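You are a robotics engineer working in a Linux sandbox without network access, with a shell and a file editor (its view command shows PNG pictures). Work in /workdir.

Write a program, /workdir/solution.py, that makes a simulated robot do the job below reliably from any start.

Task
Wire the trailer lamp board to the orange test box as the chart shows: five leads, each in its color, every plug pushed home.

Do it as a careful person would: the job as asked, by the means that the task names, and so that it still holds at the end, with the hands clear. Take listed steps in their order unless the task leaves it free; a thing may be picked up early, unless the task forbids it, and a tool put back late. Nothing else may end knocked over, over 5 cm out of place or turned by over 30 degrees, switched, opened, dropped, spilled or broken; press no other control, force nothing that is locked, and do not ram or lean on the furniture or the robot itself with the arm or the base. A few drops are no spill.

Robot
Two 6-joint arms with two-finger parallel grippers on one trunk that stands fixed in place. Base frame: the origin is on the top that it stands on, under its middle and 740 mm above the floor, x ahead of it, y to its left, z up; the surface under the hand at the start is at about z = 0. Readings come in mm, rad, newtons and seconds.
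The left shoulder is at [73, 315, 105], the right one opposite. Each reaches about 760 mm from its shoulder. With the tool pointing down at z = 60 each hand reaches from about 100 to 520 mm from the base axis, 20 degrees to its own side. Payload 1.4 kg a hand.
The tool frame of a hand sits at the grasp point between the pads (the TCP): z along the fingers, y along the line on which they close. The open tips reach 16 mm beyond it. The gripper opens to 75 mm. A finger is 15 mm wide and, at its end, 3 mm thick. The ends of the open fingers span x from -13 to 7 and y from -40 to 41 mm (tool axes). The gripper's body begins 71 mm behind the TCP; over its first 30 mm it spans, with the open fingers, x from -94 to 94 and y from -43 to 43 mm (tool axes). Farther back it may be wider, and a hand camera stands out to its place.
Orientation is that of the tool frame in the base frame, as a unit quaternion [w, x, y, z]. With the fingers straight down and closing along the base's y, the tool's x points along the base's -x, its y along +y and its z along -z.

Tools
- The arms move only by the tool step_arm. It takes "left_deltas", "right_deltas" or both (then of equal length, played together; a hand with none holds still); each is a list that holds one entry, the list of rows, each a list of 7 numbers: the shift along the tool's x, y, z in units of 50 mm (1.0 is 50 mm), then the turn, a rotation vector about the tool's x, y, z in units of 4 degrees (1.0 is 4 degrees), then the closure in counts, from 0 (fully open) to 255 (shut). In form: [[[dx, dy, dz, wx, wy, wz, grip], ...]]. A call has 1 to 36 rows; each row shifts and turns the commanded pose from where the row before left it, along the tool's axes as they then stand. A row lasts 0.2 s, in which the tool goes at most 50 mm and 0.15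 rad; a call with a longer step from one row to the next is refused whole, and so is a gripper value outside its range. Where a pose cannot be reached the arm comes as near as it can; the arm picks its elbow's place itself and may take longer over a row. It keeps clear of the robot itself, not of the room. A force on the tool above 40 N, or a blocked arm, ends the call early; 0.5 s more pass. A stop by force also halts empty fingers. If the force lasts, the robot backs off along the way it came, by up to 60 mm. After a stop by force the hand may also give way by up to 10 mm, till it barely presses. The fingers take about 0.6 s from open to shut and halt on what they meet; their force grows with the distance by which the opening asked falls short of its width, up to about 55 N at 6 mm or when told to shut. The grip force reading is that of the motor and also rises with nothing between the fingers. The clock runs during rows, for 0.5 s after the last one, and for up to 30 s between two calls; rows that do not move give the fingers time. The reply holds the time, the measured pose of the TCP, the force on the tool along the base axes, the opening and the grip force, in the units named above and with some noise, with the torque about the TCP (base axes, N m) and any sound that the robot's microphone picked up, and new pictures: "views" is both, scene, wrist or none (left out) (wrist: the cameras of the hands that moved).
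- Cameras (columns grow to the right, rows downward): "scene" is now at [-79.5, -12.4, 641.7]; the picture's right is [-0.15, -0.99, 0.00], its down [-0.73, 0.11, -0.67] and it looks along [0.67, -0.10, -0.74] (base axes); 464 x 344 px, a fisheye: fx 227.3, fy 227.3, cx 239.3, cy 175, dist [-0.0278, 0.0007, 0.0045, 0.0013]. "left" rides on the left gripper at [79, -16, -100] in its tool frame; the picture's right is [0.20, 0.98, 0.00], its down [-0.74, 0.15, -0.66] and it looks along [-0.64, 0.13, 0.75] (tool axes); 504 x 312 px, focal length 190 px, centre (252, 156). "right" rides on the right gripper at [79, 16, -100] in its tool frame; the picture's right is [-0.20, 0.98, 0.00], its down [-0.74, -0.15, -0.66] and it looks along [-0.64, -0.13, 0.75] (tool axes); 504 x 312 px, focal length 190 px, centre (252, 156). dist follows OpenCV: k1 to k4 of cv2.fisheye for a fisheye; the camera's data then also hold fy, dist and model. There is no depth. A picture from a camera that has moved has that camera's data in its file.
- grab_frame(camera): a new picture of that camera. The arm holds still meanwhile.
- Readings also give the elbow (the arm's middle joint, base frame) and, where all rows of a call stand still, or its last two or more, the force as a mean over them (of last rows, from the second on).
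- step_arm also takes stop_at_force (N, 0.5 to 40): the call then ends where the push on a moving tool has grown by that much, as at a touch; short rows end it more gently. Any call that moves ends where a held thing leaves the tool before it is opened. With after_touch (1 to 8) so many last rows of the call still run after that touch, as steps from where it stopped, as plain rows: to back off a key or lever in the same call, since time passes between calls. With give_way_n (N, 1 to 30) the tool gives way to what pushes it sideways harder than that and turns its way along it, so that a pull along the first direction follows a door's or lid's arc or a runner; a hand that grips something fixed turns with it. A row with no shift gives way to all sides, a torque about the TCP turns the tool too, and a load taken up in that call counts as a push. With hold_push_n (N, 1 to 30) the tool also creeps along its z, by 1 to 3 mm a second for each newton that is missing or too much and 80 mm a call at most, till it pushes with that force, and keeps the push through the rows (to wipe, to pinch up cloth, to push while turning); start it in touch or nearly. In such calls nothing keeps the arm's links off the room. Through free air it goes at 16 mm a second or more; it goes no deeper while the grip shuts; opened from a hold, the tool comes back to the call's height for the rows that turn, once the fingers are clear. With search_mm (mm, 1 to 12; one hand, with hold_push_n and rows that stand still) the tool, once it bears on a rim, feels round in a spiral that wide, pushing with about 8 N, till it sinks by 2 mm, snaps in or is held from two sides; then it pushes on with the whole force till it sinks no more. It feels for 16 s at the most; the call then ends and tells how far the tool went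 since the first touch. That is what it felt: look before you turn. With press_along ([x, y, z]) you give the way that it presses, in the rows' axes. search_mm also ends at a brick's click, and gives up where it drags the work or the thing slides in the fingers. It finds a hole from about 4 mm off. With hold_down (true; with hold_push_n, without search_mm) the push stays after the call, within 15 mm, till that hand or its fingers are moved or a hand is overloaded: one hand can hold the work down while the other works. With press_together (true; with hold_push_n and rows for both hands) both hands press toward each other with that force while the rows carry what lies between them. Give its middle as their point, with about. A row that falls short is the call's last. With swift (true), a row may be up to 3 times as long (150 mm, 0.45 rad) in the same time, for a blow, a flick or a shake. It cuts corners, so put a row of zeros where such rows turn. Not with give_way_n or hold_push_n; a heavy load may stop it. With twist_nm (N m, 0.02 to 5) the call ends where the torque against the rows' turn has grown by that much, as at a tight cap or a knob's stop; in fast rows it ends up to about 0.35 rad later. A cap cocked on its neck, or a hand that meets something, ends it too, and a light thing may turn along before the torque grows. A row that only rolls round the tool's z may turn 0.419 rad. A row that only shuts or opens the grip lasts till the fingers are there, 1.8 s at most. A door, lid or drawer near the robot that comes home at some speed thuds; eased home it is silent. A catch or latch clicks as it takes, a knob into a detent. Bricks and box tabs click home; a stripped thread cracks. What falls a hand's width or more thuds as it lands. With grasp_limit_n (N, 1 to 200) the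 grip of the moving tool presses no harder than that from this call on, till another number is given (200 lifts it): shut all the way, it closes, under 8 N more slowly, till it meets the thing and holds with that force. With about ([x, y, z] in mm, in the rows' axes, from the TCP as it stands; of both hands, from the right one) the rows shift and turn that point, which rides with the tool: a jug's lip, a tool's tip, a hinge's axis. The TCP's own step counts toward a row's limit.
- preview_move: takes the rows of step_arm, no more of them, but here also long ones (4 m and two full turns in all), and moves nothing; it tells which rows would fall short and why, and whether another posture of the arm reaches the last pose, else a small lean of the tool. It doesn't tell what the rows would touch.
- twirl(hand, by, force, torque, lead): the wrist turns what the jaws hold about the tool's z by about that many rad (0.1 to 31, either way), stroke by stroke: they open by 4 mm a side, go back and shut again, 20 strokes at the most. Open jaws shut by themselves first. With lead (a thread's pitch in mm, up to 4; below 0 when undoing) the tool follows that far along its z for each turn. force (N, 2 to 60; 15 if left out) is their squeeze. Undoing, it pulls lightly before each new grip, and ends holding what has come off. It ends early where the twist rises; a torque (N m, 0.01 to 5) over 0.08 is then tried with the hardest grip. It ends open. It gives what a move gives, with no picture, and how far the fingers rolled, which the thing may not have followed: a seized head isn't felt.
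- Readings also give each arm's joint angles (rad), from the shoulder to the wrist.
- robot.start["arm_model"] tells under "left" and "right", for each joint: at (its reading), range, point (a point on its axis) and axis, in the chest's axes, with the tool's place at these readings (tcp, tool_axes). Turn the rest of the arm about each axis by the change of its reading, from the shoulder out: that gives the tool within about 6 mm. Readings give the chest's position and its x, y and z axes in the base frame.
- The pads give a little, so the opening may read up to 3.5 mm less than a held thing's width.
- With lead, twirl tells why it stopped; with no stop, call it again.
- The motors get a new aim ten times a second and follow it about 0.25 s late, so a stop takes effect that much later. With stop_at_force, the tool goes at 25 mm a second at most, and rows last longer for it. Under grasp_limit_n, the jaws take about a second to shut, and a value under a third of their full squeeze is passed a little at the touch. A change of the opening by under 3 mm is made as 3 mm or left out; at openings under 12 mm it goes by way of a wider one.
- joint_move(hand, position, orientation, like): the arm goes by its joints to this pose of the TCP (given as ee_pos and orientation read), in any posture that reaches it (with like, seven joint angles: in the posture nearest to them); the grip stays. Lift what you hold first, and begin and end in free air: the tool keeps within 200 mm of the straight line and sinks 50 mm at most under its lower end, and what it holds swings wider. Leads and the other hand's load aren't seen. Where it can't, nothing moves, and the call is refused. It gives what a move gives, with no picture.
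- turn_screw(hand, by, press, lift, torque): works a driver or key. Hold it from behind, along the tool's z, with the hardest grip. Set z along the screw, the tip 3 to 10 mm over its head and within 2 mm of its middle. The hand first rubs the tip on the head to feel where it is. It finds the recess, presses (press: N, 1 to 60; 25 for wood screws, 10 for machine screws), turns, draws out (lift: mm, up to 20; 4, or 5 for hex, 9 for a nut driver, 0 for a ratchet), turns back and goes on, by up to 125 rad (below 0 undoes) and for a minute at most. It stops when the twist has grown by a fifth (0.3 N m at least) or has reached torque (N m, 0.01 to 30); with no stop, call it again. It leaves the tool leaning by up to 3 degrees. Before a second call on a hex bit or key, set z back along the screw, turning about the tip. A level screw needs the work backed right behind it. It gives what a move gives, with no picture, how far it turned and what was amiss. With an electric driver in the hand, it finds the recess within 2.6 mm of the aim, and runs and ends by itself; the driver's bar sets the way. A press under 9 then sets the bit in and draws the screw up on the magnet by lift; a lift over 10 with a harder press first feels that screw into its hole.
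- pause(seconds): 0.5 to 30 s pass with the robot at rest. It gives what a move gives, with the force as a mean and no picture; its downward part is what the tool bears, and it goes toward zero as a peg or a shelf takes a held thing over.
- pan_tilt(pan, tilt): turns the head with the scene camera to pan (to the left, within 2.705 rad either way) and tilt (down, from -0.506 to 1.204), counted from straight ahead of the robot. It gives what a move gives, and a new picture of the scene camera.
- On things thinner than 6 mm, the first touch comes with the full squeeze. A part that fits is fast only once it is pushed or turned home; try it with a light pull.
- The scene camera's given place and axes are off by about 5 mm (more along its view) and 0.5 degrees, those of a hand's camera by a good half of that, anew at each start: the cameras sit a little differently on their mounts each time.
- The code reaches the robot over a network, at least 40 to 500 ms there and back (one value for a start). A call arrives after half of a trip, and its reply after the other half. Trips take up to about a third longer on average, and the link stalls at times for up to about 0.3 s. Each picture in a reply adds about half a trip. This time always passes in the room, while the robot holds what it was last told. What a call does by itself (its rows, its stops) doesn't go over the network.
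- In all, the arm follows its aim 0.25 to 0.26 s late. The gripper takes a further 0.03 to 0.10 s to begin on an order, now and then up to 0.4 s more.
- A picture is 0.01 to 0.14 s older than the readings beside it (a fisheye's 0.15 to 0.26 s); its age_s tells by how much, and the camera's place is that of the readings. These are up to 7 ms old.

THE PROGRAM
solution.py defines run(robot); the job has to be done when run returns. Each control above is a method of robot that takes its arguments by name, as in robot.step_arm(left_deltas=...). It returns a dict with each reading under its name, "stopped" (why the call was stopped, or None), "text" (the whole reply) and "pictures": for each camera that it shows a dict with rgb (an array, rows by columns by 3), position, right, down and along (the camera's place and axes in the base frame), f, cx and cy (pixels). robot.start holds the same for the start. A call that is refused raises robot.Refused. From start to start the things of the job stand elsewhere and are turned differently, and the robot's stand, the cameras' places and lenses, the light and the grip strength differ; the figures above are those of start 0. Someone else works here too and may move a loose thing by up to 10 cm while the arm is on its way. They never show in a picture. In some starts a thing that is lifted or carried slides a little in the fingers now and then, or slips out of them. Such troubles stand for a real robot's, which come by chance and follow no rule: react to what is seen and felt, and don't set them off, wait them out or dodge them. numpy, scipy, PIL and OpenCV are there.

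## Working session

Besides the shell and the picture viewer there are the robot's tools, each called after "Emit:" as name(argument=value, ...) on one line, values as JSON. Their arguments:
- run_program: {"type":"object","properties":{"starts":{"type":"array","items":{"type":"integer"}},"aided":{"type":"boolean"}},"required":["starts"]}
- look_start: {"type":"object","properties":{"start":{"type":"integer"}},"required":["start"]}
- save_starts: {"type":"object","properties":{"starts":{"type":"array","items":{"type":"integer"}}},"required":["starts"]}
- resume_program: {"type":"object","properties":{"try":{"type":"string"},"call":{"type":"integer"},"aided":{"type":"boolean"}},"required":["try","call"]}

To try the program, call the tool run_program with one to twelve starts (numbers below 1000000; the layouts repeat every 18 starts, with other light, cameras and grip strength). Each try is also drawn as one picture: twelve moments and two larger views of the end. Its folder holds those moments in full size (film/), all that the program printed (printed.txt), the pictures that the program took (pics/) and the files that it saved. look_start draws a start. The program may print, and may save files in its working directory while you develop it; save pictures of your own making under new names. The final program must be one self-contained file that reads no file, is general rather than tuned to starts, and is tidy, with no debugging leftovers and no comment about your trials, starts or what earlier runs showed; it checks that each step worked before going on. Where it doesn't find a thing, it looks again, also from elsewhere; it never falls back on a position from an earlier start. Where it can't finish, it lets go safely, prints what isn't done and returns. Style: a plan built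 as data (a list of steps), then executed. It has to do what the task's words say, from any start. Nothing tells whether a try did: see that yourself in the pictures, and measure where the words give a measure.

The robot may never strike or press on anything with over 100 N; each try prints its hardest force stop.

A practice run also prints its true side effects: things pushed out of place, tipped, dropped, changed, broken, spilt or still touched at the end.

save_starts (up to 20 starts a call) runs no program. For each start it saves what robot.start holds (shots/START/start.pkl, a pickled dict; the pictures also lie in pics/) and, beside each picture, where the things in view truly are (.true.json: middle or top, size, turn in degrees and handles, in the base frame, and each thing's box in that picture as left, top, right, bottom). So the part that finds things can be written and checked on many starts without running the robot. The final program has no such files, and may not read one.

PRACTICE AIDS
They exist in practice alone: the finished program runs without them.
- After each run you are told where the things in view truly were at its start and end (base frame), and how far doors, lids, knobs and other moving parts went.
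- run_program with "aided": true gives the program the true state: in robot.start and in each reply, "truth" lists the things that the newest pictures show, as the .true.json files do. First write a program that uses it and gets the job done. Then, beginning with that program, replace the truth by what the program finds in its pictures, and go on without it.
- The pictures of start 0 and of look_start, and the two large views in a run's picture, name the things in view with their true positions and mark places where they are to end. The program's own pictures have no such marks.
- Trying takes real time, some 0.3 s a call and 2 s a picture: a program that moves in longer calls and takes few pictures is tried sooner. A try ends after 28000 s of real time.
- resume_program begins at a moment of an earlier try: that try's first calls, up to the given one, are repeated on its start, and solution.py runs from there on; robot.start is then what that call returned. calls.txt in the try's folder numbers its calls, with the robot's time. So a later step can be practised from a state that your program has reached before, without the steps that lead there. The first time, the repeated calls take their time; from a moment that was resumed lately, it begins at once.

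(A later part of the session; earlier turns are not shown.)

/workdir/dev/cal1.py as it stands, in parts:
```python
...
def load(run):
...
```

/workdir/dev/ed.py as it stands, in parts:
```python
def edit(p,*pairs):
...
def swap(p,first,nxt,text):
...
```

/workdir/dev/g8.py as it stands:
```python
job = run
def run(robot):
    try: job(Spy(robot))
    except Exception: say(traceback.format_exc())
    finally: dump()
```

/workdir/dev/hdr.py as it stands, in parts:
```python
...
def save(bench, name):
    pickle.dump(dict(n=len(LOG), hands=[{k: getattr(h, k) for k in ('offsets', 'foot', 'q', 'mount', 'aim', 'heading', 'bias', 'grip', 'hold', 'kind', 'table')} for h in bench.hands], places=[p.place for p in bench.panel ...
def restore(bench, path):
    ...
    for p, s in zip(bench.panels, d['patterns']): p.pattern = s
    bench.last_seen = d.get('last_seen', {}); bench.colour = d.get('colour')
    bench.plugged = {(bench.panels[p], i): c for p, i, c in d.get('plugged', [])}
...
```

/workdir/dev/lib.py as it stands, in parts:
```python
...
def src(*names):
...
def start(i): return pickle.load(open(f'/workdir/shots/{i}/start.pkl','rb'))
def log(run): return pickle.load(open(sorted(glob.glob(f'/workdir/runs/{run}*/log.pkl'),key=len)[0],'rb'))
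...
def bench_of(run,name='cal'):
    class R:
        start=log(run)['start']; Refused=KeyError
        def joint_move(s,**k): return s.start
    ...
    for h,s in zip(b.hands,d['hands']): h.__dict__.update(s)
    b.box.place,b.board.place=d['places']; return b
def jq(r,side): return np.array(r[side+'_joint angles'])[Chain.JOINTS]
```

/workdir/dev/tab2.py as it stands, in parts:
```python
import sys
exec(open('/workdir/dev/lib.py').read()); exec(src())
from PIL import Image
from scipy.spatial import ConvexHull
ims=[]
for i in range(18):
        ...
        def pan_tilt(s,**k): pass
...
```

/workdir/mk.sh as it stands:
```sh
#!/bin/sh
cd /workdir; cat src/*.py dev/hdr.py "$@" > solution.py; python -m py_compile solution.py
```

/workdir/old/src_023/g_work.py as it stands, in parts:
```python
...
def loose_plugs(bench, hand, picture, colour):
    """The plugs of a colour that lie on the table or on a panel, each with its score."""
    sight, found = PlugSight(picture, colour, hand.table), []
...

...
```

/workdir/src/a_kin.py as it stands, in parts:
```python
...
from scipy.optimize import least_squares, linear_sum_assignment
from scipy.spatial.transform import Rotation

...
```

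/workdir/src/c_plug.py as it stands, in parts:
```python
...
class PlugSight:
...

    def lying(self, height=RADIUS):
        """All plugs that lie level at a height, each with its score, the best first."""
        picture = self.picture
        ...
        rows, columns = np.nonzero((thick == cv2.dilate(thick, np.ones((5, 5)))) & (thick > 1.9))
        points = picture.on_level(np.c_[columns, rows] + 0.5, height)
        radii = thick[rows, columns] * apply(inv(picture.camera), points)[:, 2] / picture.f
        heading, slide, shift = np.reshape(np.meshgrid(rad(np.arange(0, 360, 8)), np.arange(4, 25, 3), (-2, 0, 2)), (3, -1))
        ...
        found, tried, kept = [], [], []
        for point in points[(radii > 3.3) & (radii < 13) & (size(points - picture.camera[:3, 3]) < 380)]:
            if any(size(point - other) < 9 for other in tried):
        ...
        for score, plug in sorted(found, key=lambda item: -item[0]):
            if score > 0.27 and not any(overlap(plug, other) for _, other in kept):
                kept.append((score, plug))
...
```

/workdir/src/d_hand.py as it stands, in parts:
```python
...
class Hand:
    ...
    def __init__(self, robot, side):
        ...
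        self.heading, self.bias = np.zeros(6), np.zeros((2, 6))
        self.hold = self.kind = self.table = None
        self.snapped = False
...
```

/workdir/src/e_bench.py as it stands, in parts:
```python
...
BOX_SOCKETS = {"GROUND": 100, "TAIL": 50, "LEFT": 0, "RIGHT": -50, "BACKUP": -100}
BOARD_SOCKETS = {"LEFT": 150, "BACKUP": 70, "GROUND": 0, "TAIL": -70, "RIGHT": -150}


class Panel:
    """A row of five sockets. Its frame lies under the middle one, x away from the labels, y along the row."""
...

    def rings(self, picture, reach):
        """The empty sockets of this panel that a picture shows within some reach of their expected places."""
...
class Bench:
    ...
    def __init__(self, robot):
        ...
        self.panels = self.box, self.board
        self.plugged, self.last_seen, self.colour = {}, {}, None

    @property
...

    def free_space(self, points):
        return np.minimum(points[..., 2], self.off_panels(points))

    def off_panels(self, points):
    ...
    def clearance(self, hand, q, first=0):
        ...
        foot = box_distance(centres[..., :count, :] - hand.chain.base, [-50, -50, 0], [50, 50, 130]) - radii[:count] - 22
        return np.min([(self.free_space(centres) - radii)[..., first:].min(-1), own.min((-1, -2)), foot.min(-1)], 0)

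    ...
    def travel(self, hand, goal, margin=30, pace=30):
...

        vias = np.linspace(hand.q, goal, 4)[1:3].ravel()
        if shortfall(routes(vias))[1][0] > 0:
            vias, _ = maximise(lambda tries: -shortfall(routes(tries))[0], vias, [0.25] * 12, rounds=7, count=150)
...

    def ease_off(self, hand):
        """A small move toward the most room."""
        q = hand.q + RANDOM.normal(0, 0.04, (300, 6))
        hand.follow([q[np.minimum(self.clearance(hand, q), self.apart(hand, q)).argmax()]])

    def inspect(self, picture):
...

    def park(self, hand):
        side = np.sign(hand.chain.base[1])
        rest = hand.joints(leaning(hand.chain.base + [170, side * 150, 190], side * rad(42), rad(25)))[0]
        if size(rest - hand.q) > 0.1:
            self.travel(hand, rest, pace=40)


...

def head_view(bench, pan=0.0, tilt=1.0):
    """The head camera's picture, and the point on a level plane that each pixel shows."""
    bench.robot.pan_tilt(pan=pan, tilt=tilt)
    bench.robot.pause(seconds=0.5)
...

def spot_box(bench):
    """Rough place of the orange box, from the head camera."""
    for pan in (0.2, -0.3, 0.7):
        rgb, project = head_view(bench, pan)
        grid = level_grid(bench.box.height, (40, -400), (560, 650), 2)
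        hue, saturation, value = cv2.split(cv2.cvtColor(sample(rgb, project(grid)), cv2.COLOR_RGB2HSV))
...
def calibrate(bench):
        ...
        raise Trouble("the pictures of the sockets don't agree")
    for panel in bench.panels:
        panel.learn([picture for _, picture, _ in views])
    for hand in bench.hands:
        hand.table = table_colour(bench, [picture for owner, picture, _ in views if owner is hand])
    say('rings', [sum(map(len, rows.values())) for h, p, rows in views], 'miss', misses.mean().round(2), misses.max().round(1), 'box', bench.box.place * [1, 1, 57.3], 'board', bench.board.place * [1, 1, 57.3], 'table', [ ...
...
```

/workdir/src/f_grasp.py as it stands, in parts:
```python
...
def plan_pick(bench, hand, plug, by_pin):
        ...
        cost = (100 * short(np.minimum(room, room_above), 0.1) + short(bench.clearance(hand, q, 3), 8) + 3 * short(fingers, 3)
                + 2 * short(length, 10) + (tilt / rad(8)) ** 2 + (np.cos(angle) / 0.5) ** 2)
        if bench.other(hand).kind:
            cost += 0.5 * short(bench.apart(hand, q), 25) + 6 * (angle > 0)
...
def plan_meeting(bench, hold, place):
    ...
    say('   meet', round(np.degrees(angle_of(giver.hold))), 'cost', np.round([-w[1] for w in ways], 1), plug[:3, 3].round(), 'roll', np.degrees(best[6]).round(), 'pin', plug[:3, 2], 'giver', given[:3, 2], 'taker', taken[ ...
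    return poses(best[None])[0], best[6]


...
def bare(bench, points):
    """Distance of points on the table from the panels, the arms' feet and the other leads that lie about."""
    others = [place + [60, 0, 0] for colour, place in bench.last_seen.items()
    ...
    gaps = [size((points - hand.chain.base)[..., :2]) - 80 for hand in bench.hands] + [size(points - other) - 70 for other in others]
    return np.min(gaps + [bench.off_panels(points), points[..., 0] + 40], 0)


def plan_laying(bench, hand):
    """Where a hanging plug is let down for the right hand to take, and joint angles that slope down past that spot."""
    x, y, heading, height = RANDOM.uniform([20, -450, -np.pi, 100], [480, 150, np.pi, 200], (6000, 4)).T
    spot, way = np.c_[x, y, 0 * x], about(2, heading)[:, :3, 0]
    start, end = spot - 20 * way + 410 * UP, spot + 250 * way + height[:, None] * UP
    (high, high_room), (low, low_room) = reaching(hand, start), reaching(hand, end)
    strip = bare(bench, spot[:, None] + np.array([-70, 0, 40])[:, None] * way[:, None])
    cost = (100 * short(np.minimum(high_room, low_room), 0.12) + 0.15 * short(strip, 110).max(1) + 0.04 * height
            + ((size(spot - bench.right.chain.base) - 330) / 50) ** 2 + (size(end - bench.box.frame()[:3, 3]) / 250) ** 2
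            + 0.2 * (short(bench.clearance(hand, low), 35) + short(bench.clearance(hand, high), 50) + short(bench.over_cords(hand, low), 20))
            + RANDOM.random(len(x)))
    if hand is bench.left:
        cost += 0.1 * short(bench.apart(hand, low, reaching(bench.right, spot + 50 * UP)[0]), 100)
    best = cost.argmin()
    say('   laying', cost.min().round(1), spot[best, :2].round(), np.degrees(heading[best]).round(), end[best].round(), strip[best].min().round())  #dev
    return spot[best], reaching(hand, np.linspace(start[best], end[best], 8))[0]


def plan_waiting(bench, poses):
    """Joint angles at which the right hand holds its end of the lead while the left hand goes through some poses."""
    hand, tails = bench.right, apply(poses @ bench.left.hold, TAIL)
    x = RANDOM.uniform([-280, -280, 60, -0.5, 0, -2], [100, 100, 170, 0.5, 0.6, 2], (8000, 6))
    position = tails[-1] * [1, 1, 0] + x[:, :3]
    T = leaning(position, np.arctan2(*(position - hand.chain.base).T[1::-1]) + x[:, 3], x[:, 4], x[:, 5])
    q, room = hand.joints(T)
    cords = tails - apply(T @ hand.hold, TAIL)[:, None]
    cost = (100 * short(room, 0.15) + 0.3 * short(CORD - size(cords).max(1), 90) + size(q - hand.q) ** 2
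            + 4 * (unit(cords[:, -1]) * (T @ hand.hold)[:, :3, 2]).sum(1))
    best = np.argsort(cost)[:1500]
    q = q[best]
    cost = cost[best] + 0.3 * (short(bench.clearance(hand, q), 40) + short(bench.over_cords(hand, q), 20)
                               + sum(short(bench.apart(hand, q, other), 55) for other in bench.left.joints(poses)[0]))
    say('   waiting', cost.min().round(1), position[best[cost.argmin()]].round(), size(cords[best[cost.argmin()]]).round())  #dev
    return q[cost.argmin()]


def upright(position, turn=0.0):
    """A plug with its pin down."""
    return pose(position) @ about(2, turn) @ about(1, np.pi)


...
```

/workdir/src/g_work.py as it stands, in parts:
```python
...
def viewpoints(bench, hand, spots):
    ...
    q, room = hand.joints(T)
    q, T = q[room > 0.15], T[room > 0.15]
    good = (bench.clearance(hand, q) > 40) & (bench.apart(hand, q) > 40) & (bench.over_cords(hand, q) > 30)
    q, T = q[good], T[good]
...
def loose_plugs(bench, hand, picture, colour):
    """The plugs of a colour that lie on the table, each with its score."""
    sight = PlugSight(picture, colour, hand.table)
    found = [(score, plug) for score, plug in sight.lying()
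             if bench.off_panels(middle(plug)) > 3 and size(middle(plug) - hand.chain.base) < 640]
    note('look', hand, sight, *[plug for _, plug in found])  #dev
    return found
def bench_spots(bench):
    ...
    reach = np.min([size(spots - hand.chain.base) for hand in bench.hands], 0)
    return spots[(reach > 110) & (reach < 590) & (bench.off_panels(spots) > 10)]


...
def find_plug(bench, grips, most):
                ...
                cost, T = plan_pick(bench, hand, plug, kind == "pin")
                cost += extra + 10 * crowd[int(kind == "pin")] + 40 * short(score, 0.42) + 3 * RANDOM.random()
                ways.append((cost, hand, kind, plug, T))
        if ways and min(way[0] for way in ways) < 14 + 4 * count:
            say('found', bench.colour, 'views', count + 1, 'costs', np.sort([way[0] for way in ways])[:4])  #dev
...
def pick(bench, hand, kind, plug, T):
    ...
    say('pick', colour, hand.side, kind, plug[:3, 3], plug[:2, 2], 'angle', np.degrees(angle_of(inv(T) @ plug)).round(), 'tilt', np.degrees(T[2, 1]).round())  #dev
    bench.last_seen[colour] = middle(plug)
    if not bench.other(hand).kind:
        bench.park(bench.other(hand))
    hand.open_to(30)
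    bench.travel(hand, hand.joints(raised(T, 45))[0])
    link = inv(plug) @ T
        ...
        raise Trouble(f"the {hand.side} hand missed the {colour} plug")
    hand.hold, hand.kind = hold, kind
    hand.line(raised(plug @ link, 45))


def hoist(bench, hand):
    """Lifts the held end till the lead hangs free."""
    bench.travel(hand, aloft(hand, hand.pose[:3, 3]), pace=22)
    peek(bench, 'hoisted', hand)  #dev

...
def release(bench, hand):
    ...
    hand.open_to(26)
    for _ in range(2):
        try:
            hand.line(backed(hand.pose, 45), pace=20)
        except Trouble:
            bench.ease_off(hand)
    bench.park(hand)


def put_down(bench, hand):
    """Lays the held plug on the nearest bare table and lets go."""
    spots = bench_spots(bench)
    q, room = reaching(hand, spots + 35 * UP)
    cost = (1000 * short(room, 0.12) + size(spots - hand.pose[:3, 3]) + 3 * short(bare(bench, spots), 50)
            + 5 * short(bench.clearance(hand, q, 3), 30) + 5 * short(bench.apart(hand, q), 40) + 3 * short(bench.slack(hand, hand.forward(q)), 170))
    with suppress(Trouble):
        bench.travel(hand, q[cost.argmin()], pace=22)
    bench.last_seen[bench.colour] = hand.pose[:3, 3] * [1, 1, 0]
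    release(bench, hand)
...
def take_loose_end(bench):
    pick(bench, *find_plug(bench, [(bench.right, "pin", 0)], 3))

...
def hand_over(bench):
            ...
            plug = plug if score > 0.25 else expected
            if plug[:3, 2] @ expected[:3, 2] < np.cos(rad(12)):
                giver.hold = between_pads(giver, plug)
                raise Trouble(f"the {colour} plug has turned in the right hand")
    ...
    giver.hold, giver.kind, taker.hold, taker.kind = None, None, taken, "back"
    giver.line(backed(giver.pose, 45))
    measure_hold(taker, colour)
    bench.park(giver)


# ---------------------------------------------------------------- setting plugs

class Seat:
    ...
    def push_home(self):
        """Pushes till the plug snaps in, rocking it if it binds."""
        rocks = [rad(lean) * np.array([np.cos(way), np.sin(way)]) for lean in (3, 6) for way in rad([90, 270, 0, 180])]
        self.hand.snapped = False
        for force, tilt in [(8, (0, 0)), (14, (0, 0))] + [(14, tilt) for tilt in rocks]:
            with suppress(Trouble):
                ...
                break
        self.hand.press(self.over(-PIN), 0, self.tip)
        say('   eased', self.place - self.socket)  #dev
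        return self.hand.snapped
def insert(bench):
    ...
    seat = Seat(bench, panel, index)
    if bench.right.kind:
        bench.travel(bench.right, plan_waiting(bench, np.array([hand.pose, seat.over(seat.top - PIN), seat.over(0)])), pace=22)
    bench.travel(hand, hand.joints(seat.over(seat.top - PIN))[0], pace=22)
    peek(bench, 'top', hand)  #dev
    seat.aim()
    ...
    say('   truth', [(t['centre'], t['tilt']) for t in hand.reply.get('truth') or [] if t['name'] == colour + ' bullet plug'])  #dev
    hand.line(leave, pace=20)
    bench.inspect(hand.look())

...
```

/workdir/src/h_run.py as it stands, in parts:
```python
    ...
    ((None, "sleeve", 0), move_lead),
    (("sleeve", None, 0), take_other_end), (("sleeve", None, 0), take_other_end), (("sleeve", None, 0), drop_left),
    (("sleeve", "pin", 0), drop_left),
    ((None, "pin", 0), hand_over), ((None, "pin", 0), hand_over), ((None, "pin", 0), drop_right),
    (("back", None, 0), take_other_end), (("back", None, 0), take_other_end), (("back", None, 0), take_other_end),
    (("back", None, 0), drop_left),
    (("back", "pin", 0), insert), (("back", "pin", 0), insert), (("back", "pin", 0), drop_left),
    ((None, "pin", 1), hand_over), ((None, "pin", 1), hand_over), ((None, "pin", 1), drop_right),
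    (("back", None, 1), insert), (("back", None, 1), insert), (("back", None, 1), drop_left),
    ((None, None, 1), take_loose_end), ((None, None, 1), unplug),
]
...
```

```bash
cd /workdir && python - <<'E'
exec(open('/workdir/dev/ed.py').read())
edit('src/a_kin.py',('from scipy.spatial.transform','from scipy.spatial import ConvexHull\nfrom scipy.spatial.transform'))
edit('src/c_plug.py',('''    def lying(self, height=RADIUS):
        """All plugs that lie level at a height, each with its score, the best first."""''','''    def lying(self, height, allowed):
        """All plugs that lie level at a height and on allowed places, each with its score, the best first."""'''),
('''(size(points - picture.camera[:3, 3]) < 380)]:''','''(size(points - picture.camera[:3, 3]) < 380) & allowed(points)]:'''),
('if score > 0.27 and not any','if score > 0.3 and not any'),
('''    def lying(self, height, allowed):''','''    def lying(self, height, allowed):'''),
('''        points = picture.on_level(np.c_[columns, rows] + 0.5, height)
''','''        if not len(rows):
            return []
        points = picture.on_level(np.c_[columns, rows] + 0.5, height)
'''))
edit('src/e_bench.py',
('''    def rings(self, picture, reach):''','''    def under(self, points):
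        """Whether the panel's level top is under these points."""
        low, high = np.array(self.solids[0])[:, :2]
        return box_distance(apply(inv(self.frame()), points)[..., :2], low, np.minimum(high, [35, 999])) < 0

    def rings(self, picture, reach):'''),
('''        self.plugged, self.last_seen, self.colour = {}, {}, None
''','''        self.plugged, self.last_seen, self.missed = {}, {}, []
        self.colour = self.edges = None
'''),
('''    def free_space(self, points):
        return np.minimum(points[..., 2], self.off_panels(points))
''','''    def on_table(self, points):
        """How far inside the table's outline some points are."""
        return -(points[..., :2] @ self.edges[:, :2].T + self.edges[:, 2]).max(-1)
'''),
('''(self.free_space(centres) - radii)[..., first:].min(-1), own''','''(free - radii)[..., first:].min(-1), own'''),
('''        return np.min([(free - radii)''','''        free = np.minimum(centres[..., 2], self.off_panels(centres))
        return np.min([(free - radii)'''),
('''        vias = np.linspace(hand.q, goal, 4)[1:3].ravel()
''','''        if self.slack(hand, hand.forward(goal)) < min(self.slack(hand, hand.pose), 0) - 20:
            raise Trouble(f"the cord is too short for the {hand.side} hand's way")
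        vias = np.linspace(hand.q, goal, 4)[1:3].ravel()
'''),
('''    def ease_off(self, hand):
        """A small move toward the most room."""
        q = hand.q + RANDOM.normal(0, 0.04, (300, 6))
        hand.follow([q[np.minimum(self.clearance(hand, q), self.apart(hand, q)).argmax()]])
''','''    def back_off(self, hand):
        """A short move back along the fingers or, where there is no room for it, toward the most room."""
        q, reach = hand.joints(backed(hand.pose, 45))
        q = np.vstack([hand.q, q, np.clip(hand.q + RANDOM.normal(0, 0.04, (300, 6)), *hand.chain.limits.T)])
        room = np.minimum(self.clearance(hand, q), self.apart(hand, q))
        hand.follow([q[1 if reach > 0.05 and room[1] > min(room[0], 15) else room.argmax()]], pace=GENTLY)
'''),
('''    def park(self, hand):
        side = np.sign(hand.chain.base[1])
        rest = hand.joints(leaning(hand.chain.base + [170, side * 150, 190], side * rad(42), rad(25)))[0]
        if size(rest - hand.q) > 0.1:
            self.travel(hand, rest, pace=40)
''','''    def park(self, hand, backing=0):
        """Takes a hand out of the way; gently, if a cord that the other hand holds could be caught on it."""
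        side = np.sign(hand.chain.base[1])
        rest = hand.joints(leaning(hand.chain.base + [170, side * 150, 190], side * rad(42), rad(25)))[0]
        if size(rest - hand.q) > 0.1:
            for _ in range(backing):
                self.back_off(hand)
            self.travel(hand, rest, pace=GENTLY if self.other(hand).kind else 35)
'''),
('''BOARD_SOCKETS = {"LEFT": 150, "BACKUP": 70, "GROUND": 0, "TAIL": -70, "RIGHT": -150}
''','''BOARD_SOCKETS = {"LEFT": 150, "BACKUP": 70, "GROUND": 0, "TAIL": -70, "RIGHT": -150}

GENTLY = 14  # mm a row
'''),
('''def spot_box(bench):
    """Rough place of the orange box, from the head camera."""
    for pan in (0.2, -0.3, 0.7):
        rgb, project = head_view(bench, pan)
''','''def table_edges(rgb, project):
    """Lines round all that has the colour of the table between the arms."""
    grid = level_grid(0, (-150, -900), (800, 1100), 5)
    colours = chroma(cv2.GaussianBlur(sample(rgb, project(grid)), (0, 0), 1))
    alike = size(colours - np.median(colours[size(grid - [60, 0, 0]) < 90], 0)) < 0.11
    _, labels, stats, _ = cv2.connectedComponentsWithStats(cv2.morphologyEx(alike.astype(np.uint8), cv2.MORPH_OPEN, np.ones((5, 5))))
    return ConvexHull(grid[(labels > 0) & (stats[labels, cv2.CC_STAT_AREA] > 300)][:, :2]).equations


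def spot_box(bench):
    """Rough place of the orange box, from the head camera, which also shows the table's edges."""
    for pan in (0.2, -0.3, 0.7):
        rgb, project = head_view(bench, pan)
        bench.edges = table_edges(rgb, project)
'''),
('''def head_view(bench, pan=0.0, tilt=1.0):
    """The head camera's picture, and the point on a level plane that each pixel shows."""
    bench.robot.pan_tilt(pan=pan, tilt=tilt)''','''def head_view(bench, pan):
    """The head camera's picture, and a function that gives the pixels of points."""
    bench.robot.pan_tilt(pan=pan, tilt=1.0)'''),
)
edit('src/f_grasp.py',
('''                + 2 * short(length, 10) + (tilt / rad(8)) ** 2 + (np.cos(angle) / 0.5) ** 2)
''','''                + 2 * short(length, 10) + (tilt / rad(8)) ** 2 + (np.cos(angle) / 0.5) ** 2 + 30 * by_pin * short(-np.cos(angle), -0.15))
'''),
('''    return poses(best[None])[0], best[6]
''','''    if score < -55:
        raise Trouble("the hands can't meet with the plug held like this")
    return poses(best[None])[0], best[6]
'''),
('''bench.off_panels(points), points[..., 0] + 40], 0)''','''bench.off_panels(points), bench.on_table(points)], 0)'''),
('''"""Distance of points on the table from the panels, the arms' feet''','''"""Distance of points on the table from its edges, the panels, the arms' feet'''),
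)
swap('src/f_grasp.py','def plan_laying','def upright','''def plan_laying(bench, hand):
    """Where a hanging plug is let down for the right hand to take, and joint angles that swing down round that spot,
    so that the plug topples and trails, and then slacken the cord."""
    x, y, heading, height = RANDOM.uniform([20, -450, -np.pi, 100], [480, 150, np.pi, 200], (6000, 4)).T
    spot, way = np.c_[x, y, 0 * x], about(2, heading)[:, :3, 0]
    length = 320 if hand.kind == "back" else 360
    swing = np.linspace(0, np.arccos(height / length), 7)[..., None]
    arc = spot + length * (np.sin(swing) * way + np.cos(swing) * UP)
    path = np.concatenate([[spot + 410 * UP], arc, [arc[-1] - 50 * way]])
    (high, high_room), (far, far_room), (low, low_room) = [reaching(hand, path[n]) for n in (0, -2, -1)]
    strip = bare(bench, spot[:, None] + np.array([-40, 0, 60])[:, None] * way[:, None])
    cost = (100 * short(np.min([high_room, far_room, low_room], 0), 0.12) + 0.15 * short(strip, 110).max(1) + 0.04 * height
            + ((size(spot - bench.right.chain.base) - 330) / 50) ** 2 + (size(path[-1] - bench.box.frame()[:3, 3]) / 250) ** 2
            + 0.2 * sum(short(bench.clearance(hand, q), 35) + short(bench.over_cords(hand, q), 20) for q in (high, far, low))
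            + RANDOM.random(len(x)))
    if hand is bench.left:
        cost += 0.1 * short(bench.apart(hand, low, reaching(bench.right, spot + 50 * UP)[0]), 100)
    best = cost.argmin()
    say('   laying', cost.min().round(1), spot[best, :2].round(), np.degrees(heading[best]).round(), path[-1, best].round(), strip[best].min().round())  #dev
    return spot[best], reaching(hand, path[:, best])[0]


def plan_waiting(bench, poses):
    """Joint angles at which the right hand holds its end of the lead while the left hand goes through some poses."""
    hand, tails = bench.right, apply(poses @ bench.left.hold, TAIL)
    x = RANDOM.uniform([-280, -280, 60, -0.5, 0, -2], [150, 100, 170, 0.5, 0.6, 2], (8000, 6))
    position = tails[-1] * [1, 1, 0] + x[:, :3]
    T = leaning(position, np.arctan2(*(position - hand.chain.base).T[1::-1]) + x[:, 3], x[:, 4], x[:, 5])
    q, room = hand.joints(T)
    cords = tails - apply(T @ hand.hold, TAIL)[:, None]
    cost = (100 * short(room, 0.15) + 0.3 * short(CORD - size(cords).max(1), 90) + size(q - hand.q) ** 2
            + 4 * (unit(cords[:, -1]) * (T @ hand.hold)[:, :3, 2]).sum(1) + 0.2 * short(tails[:, 1].min() - position[:, 1], 60))
    best = np.argsort(cost)[:1000]
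    q = q[best]
    cost = cost[best] + 0.3 * (short(bench.clearance(hand, q), 40) + short(bench.over_cords(hand, q), 20)
                               + short(bench.apart(hand, (q + hand.q) / 2), 40)
                               + sum(short(bench.apart(hand, q, other), 55) for other in bench.left.joints(poses)[0]))
    say('   waiting', cost.min().round(1), position[best[cost.argmin()]].round(), size(cords[best[cost.argmin()]]).round())  #dev
    return q[cost.argmin()]


''')
edit('src/g_work.py',
('''    q, T = q[room > 0.15], T[room > 0.15]
''','''    good = (room > 0.15) & (bench.on_table(position) > -60)
    q, T = q[good], T[good]
'''),
('''    """The plugs of a colour that lie on the table, each with its score."""''','''    """The plugs of a colour that lie on the table or on a panel, each with its score."""'''),
('''    found = [(score, plug) for score, plug in sight.lying()
             if bench.off_panels(middle(plug)) > 3 and size(middle(plug) - hand.chain.base) < 640]
''','''    found = sight.lying(RADIUS, lambda points: (bench.off_panels(points) > 3) & (bench.on_table(points) > -15))
    for panel in bench.panels:
        found += [(0.8 * score, plug) for score, plug in sight.lying(panel.height + RADIUS, panel.under) if bench.off_panels(middle(plug)) > 6]
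'''),
('''    return spots[(reach > 110) & (reach < 590) & (bench.off_panels(spots) > 10)]
''','''    for panel in bench.panels:
        spots[panel.under(spots), 2] += panel.height
    return spots[(reach > 110) & (reach < 590) & (bench.off_panels(spots) > 5) & (bench.on_table(spots) > 0)]
'''),
('''                cost += extra + 10 * crowd[int(kind == "pin")] + 40 * short(score, 0.42) + 3 * RANDOM.random()
                ways.append((cost, hand, kind, plug, T))
''','''                misses = sum(way == (hand, kind) and size(place - middle(plug)) < 20 for way, place in bench.missed)
                if cost < 24:
                    cost += extra + 10 * crowd[int(kind == "pin")] + 40 * short(score, 0.55) + 10 * misses + 3 * RANDOM.random()
                    ways.append((cost, hand, kind, plug, T))
                else: say('   too awkward', hand.side, kind, cost.round(), plug[:3, 3].round(), plug[:2, 2])  #dev
'''),
('''    bench.last_seen[colour] = middle(plug)
    if not bench.other(hand).kind:
        bench.park(bench.other(hand))
    hand.open_to(30)''','''    bench.last_seen[colour] = middle(plug)
    bench.missed.append(((hand, kind), middle(plug)))
    if not bench.other(hand).kind:
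        bench.park(bench.other(hand))
    hand.open_to(30)'''),
('''    hand.hold, hand.kind = hold, kind
    hand.line(raised(plug @ link, 45))
''','''    hand.hold, hand.kind = hold, kind
    bench.missed.pop()
    hand.line(raised(plug @ link, 45))
'''),
('''    """Lifts the held end till the lead hangs free."""
    bench.travel(hand, aloft(hand, hand.pose[:3, 3]), pace=22)
''','''    """Lifts the held end till the lead hangs free; where the cord may run under a panel, straight up from there."""
    place = hand.pose[:3, 3]
    cord = apply(hand.pose @ hand.hold, np.linspace(TAIL, 6 * TAIL, 10)) * [1, 1, 0]
    covered = cord[bench.off_panels(cord + RADIUS * UP) < 0]
    if len(covered) and place[2] < 70:
        q, room = reaching(hand, covered.mean(0) + 170 * UP)
        say('   covered', covered.mean(0), room, bench.clearance(hand, q))  #dev
        if room[0] > 0.1 and bench.clearance(hand, q[0]) > 15 and bench.over_cords(hand, q[0]) > 15:
            place = covered.mean(0)
            bench.travel(hand, q[0], pace=GENTLY)
    bench.travel(hand, aloft(hand, place), pace=22)
'''),
('''    for _ in range(2):
        try:
            hand.line(backed(hand.pose, 45), pace=20)
        except Trouble:
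            bench.ease_off(hand)
    bench.park(hand)
''','''    bench.park(hand, backing=2)
'''),
('''    spots = bench_spots(bench)
    q, room = reaching(hand, spots + 35 * UP)''','''    spots = bench_spots(bench)
    spots = spots[bare(bench, spots) > 10]
    q, room = reaching(hand, spots + 35 * UP)'''),
('''        bench.travel(hand, q[cost.argmin()], pace=22)
''','''        bench.travel(hand, q[cost.argmin()], pace=GENTLY)
'''),
('[(bench.right, "pin", 0)], 3))','[(bench.right, "pin", 0)], 4))'),
('''            if plug[:3, 2] @ expected[:3, 2] < np.cos(rad(12)):
''','''            if plug[:3, 2] @ expected[:3, 2] < np.cos(rad(12)) or taker.joints(plug @ link)[1] < 0.02:
'''),
('''    giver.line(backed(giver.pose, 45))
    measure_hold(taker, colour)
''','''    giver.line(backed(giver.pose, 45))
    taker.lit = taker.q
    measure_hold(taker, colour)
'''),
('''# ---------------------------------------------------------------- setting plugs
''','''def review_hold(bench):
    """Goes back to where the left hand got its plug and sees how it sits now."""
    bench.travel(bench.left, bench.left.lit, pace=22)
    measure_hold(bench.left, bench.colour)


def carry(bench, poses):
    """Brings the left hand to the first of some poses. A right hand that holds the other end keeps up stage by stage."""
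    left, right = bench.hands
    goal = left.joints(poses[0])[0]
    if right.kind:
        stages = left.forward(np.linspace(left.q, goal, int(size((poses[0] - left.pose)[:3, 3]) / 125) + 2)[1:-1])
        for T in stages:
            q, room = left.joints(raised(T, short(T[2, 3], 170)))
            if room > 0.05:
                bench.travel(right, plan_waiting(bench, np.array([left.pose, left.forward(q)])), pace=GENTLY)
                bench.travel(left, q, pace=GENTLY)
        bench.travel(right, plan_waiting(bench, np.array([left.pose, *poses])), pace=GENTLY)
    bench.travel(left, goal, pace=GENTLY)


# ---------------------------------------------------------------- setting plugs
'''),
('''    if bench.right.kind:
        bench.travel(bench.right, plan_waiting(bench, np.array([hand.pose, seat.over(seat.top - PIN), seat.over(0)])), pace=22)
    bench.travel(hand, hand.joints(seat.over(seat.top - PIN))[0], pace=22)
''','''    carry(bench, [seat.over(seat.top - PIN), seat.over(0)])
'''),
('''        """Pushes till the plug snaps in, rocking it if it binds."""''','''        """Pushes till the plug snaps in, rocking it if it binds; then seats it with a last push and eases off."""'''),
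('''[(8, (0, 0)), (14, (0, 0))] + [(14, tilt) for tilt in rocks]:''','''[(8, (0, 0)), (14, (0, 0))] + [(15, tilt) for tilt in rocks[:4]] + [(20, tilt) for tilt in [(0, 0)] + rocks]:'''),
('''        self.hand.press(self.over(-PIN), 0, self.tip)
        say('   eased\'''','''        for force in (15, 4):
            with suppress(Trouble):
                self.hand.press(self.over(-PIN), force, self.tip)
        say('   eased\''''),
('''    hand.line(leave, pace=20)
''','''    hand.line(leave, pace=GENTLY)
'''),
)
edit('src/d_hand.py',('self.hold = self.kind = self.table = None','self.hold = self.kind = self.table = self.lit = None'))
edit('src/h_run.py',
('''    ((None, "pin", 0), hand_over), ((None, "pin", 0), hand_over), ((None, "pin", 0), drop_right),
''','''    *[((None, "pin", 0), hand_over)] * 3, ((None, "pin", 0), drop_right),
'''),
('''    ((None, "pin", 1), hand_over), ((None, "pin", 1), hand_over), ((None, "pin", 1), drop_right),
    (("back", None, 1), insert), (("back", None, 1), insert), (("back", None, 1), drop_left),
''','''    *[((None, "pin", 1), hand_over)] * 3, ((None, "pin", 1), drop_right),
    (("back", None, 1), insert), (("back", None, 1), review_hold), (("back", None, 1), insert), (("back", None, 1), drop_left),
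'''),
('''    (("sleeve", None, 0), take_other_end), (("sleeve", None, 0), take_other_end), (("sleeve", None, 0), drop_left),
''','''    *[(("sleeve", None, 0), take_other_end)] * 4, (("sleeve", None, 0), drop_left),
'''),
('''    (("back", None, 0), take_other_end), (("back", None, 0), take_other_end), (("back", None, 0), take_other_end),
    (("back", None, 0), drop_left),
''','''    *[(("back", None, 0), take_other_end)] * 4, (("back", None, 0), drop_left),
'''),
('''    (("back", "pin", 0), insert), (("back", "pin", 0), insert), (("back", "pin", 0), drop_left),
''','''    *[(("back", "pin", 0), insert)] * 2, (("back", "pin", 0), drop_left),
'''))
edit('dev/hdr.py',("last_seen=bench.last_seen,","last_seen=bench.last_seen, edges=bench.edges,"),("    bench.last_seen = d.get(","    bench.edges = d.get('edges')\n    bench.last_seen = d.get("),("'kind', 'table')","'kind', 'table', 'lit')"))
edit('dev/lib.py',("    b.box.place,b.board.place=d['places']; return b","""    b.box.place,b.board.place=d['places']; b.last_seen=d['last_seen']; b.colour=d['colour']; b.plugged={(b.panels[p],i):c for p,i,c in d['plugged']}
    b.robot.pan_tilt=b.robot.pause=lambda **k:None; b.robot.grab_frame=lambda **k:dict(pictures=dict(scene=pickle.load(open(f'/workdir/pics/head{int(run.split("start")[1])%18}.pkl','rb'))))
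    b.edges=d['edges'] if 'edges' in d else table_edges(*head_view(b,0)); return b"""),("        start=log(run)['start']; Refused=KeyError","        start=pickle.load(open(f'/workdir/shots/{int(run.split(\"start\")[1])%18}/start.pkl','rb')) if int(run.split('start')[1])<18 else log(run)['start']; Refused=KeyError"))
E
cat > dev/t8.py <<'E'
# offline: carry planner on the saved states before each first insertion
import sys,re,time
exec(open('/workdir/dev/lib.py').read()); exec(src())
quiet=len(sys.argv)<3
def say(*a):
    if not quiet: print(*a)
def fake(self,path,pace=25,free=True,load=0):
    b=self.bench; q=np.vstack([np.linspace(a,c,8) for a,c in zip([self.q]+list(path[:-1]),path)])
    REC.append([b.apart(self,q).min(),b.clearance(self,q).min(),b.slack(self,self.forward(q))[8:].min(),b.over_cords(self,q)[8:].min()]); self.q=path[-1]
Hand.follow=fake
for s in map(int,sys.argv[1].split(',')):
    run=f'026_start{s}'; txt=open(f'/workdir/runs/{run}/out.txt').read(); prev=None; out=[]
    for m in re.finditer(r"\[(\d+)\] STEP (\w+) \((.*?)\) (\w+)",txt):
        if m[4]=='insert' and m[3]=="'back', 'pin', 0" and prev!='insert':
            b=bench_of(run,'s'+m[1]); REC=[]
            for h in b.hands: h.bench=b
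            seat=Seat(b,*b.seats(m[2])[0])
            try: carry(b,[seat.over(seat.top-PIN),seat.over(0)]); out.append(f'{m[1]}{m[2][:2]} {len(REC)} {np.min(REC,0).round().astype(int).tolist()}')
            except Trouble as e: out.append(f'{m[1]}{m[2][:2]} FAIL {len(REC)} {e}')
        prev=m[4]
    print(s,' | '.join(out))
E
./mk.sh dev/g8.py; time (python dev/t8.py 6,7,8,9,10,11 > pics/o1.txt 2>&1 & python dev/t8.py 12,13,14,15,16,17; wait; cat pics/o1.txt)
```

```text
12 127gr 2 [61, 47, 132, 62] | 255br 4 [44, 44, 93, 29] | 433wh 6 [53, 47, 90, 26] | 576ye 4 [66, 32, 108, 29] | 759bl 2 [81, 30, 108, 29]
13 176br 4 [57, 43, 97, 62] | 302gr 2 [56, 42, 89, 33] | 457wh 6 [49, 40, 91, 28] | 508wh 6 [14, 42, 91, 10] | 626wh 6 [12, 38, 89, 25] | 672wh 6 [16, 37, 90, 22] | 730wh 4 [10, 39, 86, 30] | 900ye 2 [72, 16, 86, 27] | 1009ye 2 [61, 4, 101, 15] | 1214bl 2 [52, 15, 91, 28] | 1393wh 6 [23, 29, 92, 20]
14 121br 4 [54, 46, 87, 62] | 262gr 4 [44, 45, 94, 45] | 407wh 6 [36, 30, 93, 24] | 495wh 4 [57, 18, 84, 24] | 685ye 4 [63, 4, 109, 26] | 866bl 2 [104, 46, 95, 29]
15 151gr 4 [57, 41, 94, 62] | 272br 4 [51, 42, 90, 23] | 427bl 2 [56, 44, 125, 29] | 581ye 4 [62, 36, 91, 28] | 752wh 4 [37, 18, 95, 29] | 803wh 6 [55, 45, 88, 27] | 885wh 4 [47, 27, 83, 29] | 1094wh 4 [51, 41, 91, 29]
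16 121gr 2 [95, 30, 50, 49] | 256br 6 [35, 44, 88, 32] | 303br 4 [53, 46, 101, 28] | 471bl 2 [62, 46, 95, 28] | 670wh 4 [63, -5, 97, 29] | 1049ye 6 [64, 32, 34, 28] | 1120ye 4 [54, 29, 92, 28]
17 119br 4 [60, 36, 93, 63] | 240gr 2 [53, 45, 97, 44] | 417bl 2 [65, 14, 103, 28] | 629wh 4 [58, 43, 87, 28] | 786ye 4 [60, 36, 96, 29]
6 122gr 4 [61, 44, 95, 63] | 249br 4 [38, 45, 95, 22] | 418wh 6 [61, 44, 86, 29] | 465wh 6 [53, 32, 91, 21] | 514wh 6 [11, 43, 108, 22] | 564wh 6 [58, 37, 90, 29] | 662wh 6 [33, 32, 110, 28] | 839ye 4 [82, 39, 91, 23] | 1270bl 4 [55, 29, 89, 28]
7 159gr 4 [58, 36, 145, 61] | 288br 4 [46, 45, 101, 31] | 465wh 4 [57, 8, 97, 29] | 663ye 4 [56, 37, 96, 27] | 830bl 4 [80, 27, 97, 27]
8 189br 4 [54, 33, 93, 62] | 333gr 4 [52, 5, 94, 31] | 478ye 4 [62, 24, 100, 29] | 642bl 2 [69, 32, 122, 29] | 863wh 6 [65, 42, 89, 26] | 908wh 6 [18, 30, 93, 21] | 1032wh 6 [13, 30, 95, 18] | 1083wh 4 [56, 28, 83, 25] | 1159wh 6 [19, 18, 90, 28] | 1213wh 6 [41, 13, 91, 25] | 1256wh 6 [57, 7, 84, 25] | 1305wh 6 [17, 31, 99, 15]
9 115gr 4 [71, 42, 92, 65] | 255br 6 [56, 45, 89, 23] | 422wh 6 [55, 43, 93, 24] | 468wh 6 [18, 41, 101, 29] | 516wh 6 [0, 46, 95, 29] | 735bl 2 [15, 46, 95, 28] | 952ye 4 [46, 13, 89, 29] | 1239ye 4 [48, 37, 89, 29] | 1413wh 6 [21, 23, 90, 14]
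10 117gr 2 [86, 36, 75, 51] | 263br 6 [53, 37, 87, 22] | 510wh 6 [58, 38, 80, 29] | 573wh 8 [56, 44, 88, 24] | 621wh 6 [43, 9, 92, 28] | 663wh 6 [16, 41, 77, 29] | 934ye 6 [52, 12, 89, 29] | 1178wh 8 [57, 45, 94, 29] | 1227wh 8 [27, 40, 87, 27]
11 232gr 2 [36, 35, 94, 63] | 421br 4 [48, 35, 96, 35] | 632ye 4 [65, 43, 108, 25] | 785wh 4 [57, 40, 90, 20] | 836wh 4 [21, 10, 94, 27] | 886wh 6 [25, 31, 96, 24] | 1046bl 2 [51, 43, 105, 29]
real	4m22.493s
user	6m17.766s
sys	0m53.892s
```

```bash
cd /workdir && cat > dev/t7.py <<'E'
import sys,re,time
exec(open('/workdir/dev/lib.py').read()); exec(src())
def say(*a): print(*a,end=' ')
for s in (7,11,14,9,10):
    run=f'026_start{s}'; txt=open(f'/workdir/runs/{run}/out.txt').read(); done=set()
    for m in re.finditer(r"\[(\d+)\] STEP (\w+) \((.*?)\) (\w+)",txt):
        if m[4] in('take_other_end',) and (m[2],m[3]) not in done and len(done)<4:
            done.add((m[2],m[3])); b=bench_of(run,'s'+m[1]); h=b.left
            print(s,b.box.place[:2].round(),m[2],m[3][1:5],end=''); spot,path=plan_laying(b,h)
            q=np.vstack([np.linspace(a,c,5) for a,c in zip([aloft(h,spot)]+list(path[:-1]),path)])
            print('clear',b.clearance(h,q).min().round(),b.over_cords(h,q).min().round(),'lean',np.degrees(np.arccos(-h.forward(path)[:,2,2])).round().astype(int))
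E
python dev/t7.py
```

```text
7 [223.  40.] green back   laying 13.4 [ 255. -324.] 100.0 [211. -83. 123.] 108.0 clear 55.0 61.0 lean [95 75 60 50 35 25 10  0  5]
7 [223.  40.] brown back   laying 14.6 [ 276. -335.] 109.0 [ 203. -128.  171.] 116.0 clear 51.0 32.0 lean [95 80 65 55 45 30 20 10 15]
7 [223.  40.] white slee   laying 17.3 [ 277. -309.] 94.0 [258. -45. 174.] 83.0 clear 61.0 33.0 lean [95 85 75 60 50 35 25 10 15]
7 [223.  40.] white back   laying 14.2 [ 340. -303.] 114.0 [ 252. -110.  183.] 79.0 clear 61.0 42.0 lean [95 80 65 55 45 30 20 15 20]
11 [280.  87.] green slee   laying 14.1 [138. -12.] 57.0 [295. 232. 120.] 57.0 clear 33.0 64.0 lean [60 50 50 45 40 30 15  0  0]
11 [280.  87.] green back   laying 15.5 [ 299. -148.] 96.0 [274. 102. 109.] 45.0 clear 43.0 64.0 lean [65 50 40 35 30 20 10  0  0]
11 [280.  87.] brown back   laying 7.8 [ 361. -286.] 110.0 [283. -74. 162.] 116.0 clear 64.0 21.0 lean [95 80 65 55 40 30 20 10 15]
11 [280.  87.] yellow slee   laying 10.2 [ 296. -265.] 112.0 [190.  -6. 146.] 123.0 clear 53.0 23.0 lean [90 80 70 55 40 30 20  5 10]
14 [225.  94.] brown back   laying 7.9 [ 321. -289.] 95.0 [300. -39. 109.] 108.0 clear 52.0 62.0 lean [90 75 60 50 35 25 15  0  5]
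14 [225.  94.] green back   laying 7.8 [ 373. -283.] 122.0 [242. -73. 117.] 123.0 clear 51.0 28.0 lean [95 80 65 50 35 25 15  0  5]
14 [225.  94.] white slee   laying 10.1 [ 335. -289.] 108.0 [256. -50. 196.] 121.0 clear 62.0 55.0 lean [95 90 75 65 50 40 30 20 20]
14 [225.  94.] white back   laying 8.2 [ 363. -284.] 112.0 [278. -77. 165.] 119.0 clear 62.0 27.0 lean [95 75 65 55 40 30 20 10 15]
9 [290. 142.] green back   laying 5.6 [ 356. -242.] 104.0 [297.   0. 113.] 120.0 clear 47.0 65.0 lean [85 70 55 45 35 25 15  0  5]
9 [290. 142.] brown back   laying 7.8 [ 373. -242.] 88.0 [382. -15. 159.] 116.0 clear 58.0 27.0 lean [85 70 60 50 40 30 25 15 20]
9 [290. 142.] white slee   laying 7.9 [ 357. -260.] 97.0 [323.   6. 168.] 136.0 clear 65.0 27.0 lean [95 85 75 60 50 35 25 15 20]
9 [290. 142.] white back   laying 7.0 [ 399. -262.] 120.0 [283. -58. 147.] 132.0 clear 65.0 35.0 lean [95 75 65 50 40 30 20 10 15]
10 [286. 238.] green back   laying 6.6 [ 295. -148.] 92.0 [286. 104. 106.] 119.0 clear 40.0 64.0 lean [65 50 40 35 30 20 10  0  0]
10 [286. 238.] brown back   laying 6.1 [ 383. -185.] 119.0 [262.  36. 107.] 121.0 clear 49.0 19.0 lean [80 60 50 40 30 20 10  0  0]
10 [286. 238.] white slee   laying 8.0 [ 364. -182.] 120.0 [228.  54. 160.] 130.0 clear 37.0 38.0 lean [80 75 60 50 40 30 20 10 10]
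10 [286. 238.] white back   laying 7.8 [ 417. -155.] 124.0 [282.  47. 127.] 130.0 clear 64.0 20.0 lean [75 60 50 40 30 20 15  0  5]
```

```bash
cd /workdir && ./mk.sh dev/g8.py && df -h /workdir | tail -1 && du -sh runs
```

```text
/dev/vda        252G  6.7G   75G   9% /
5.1G	runs
```

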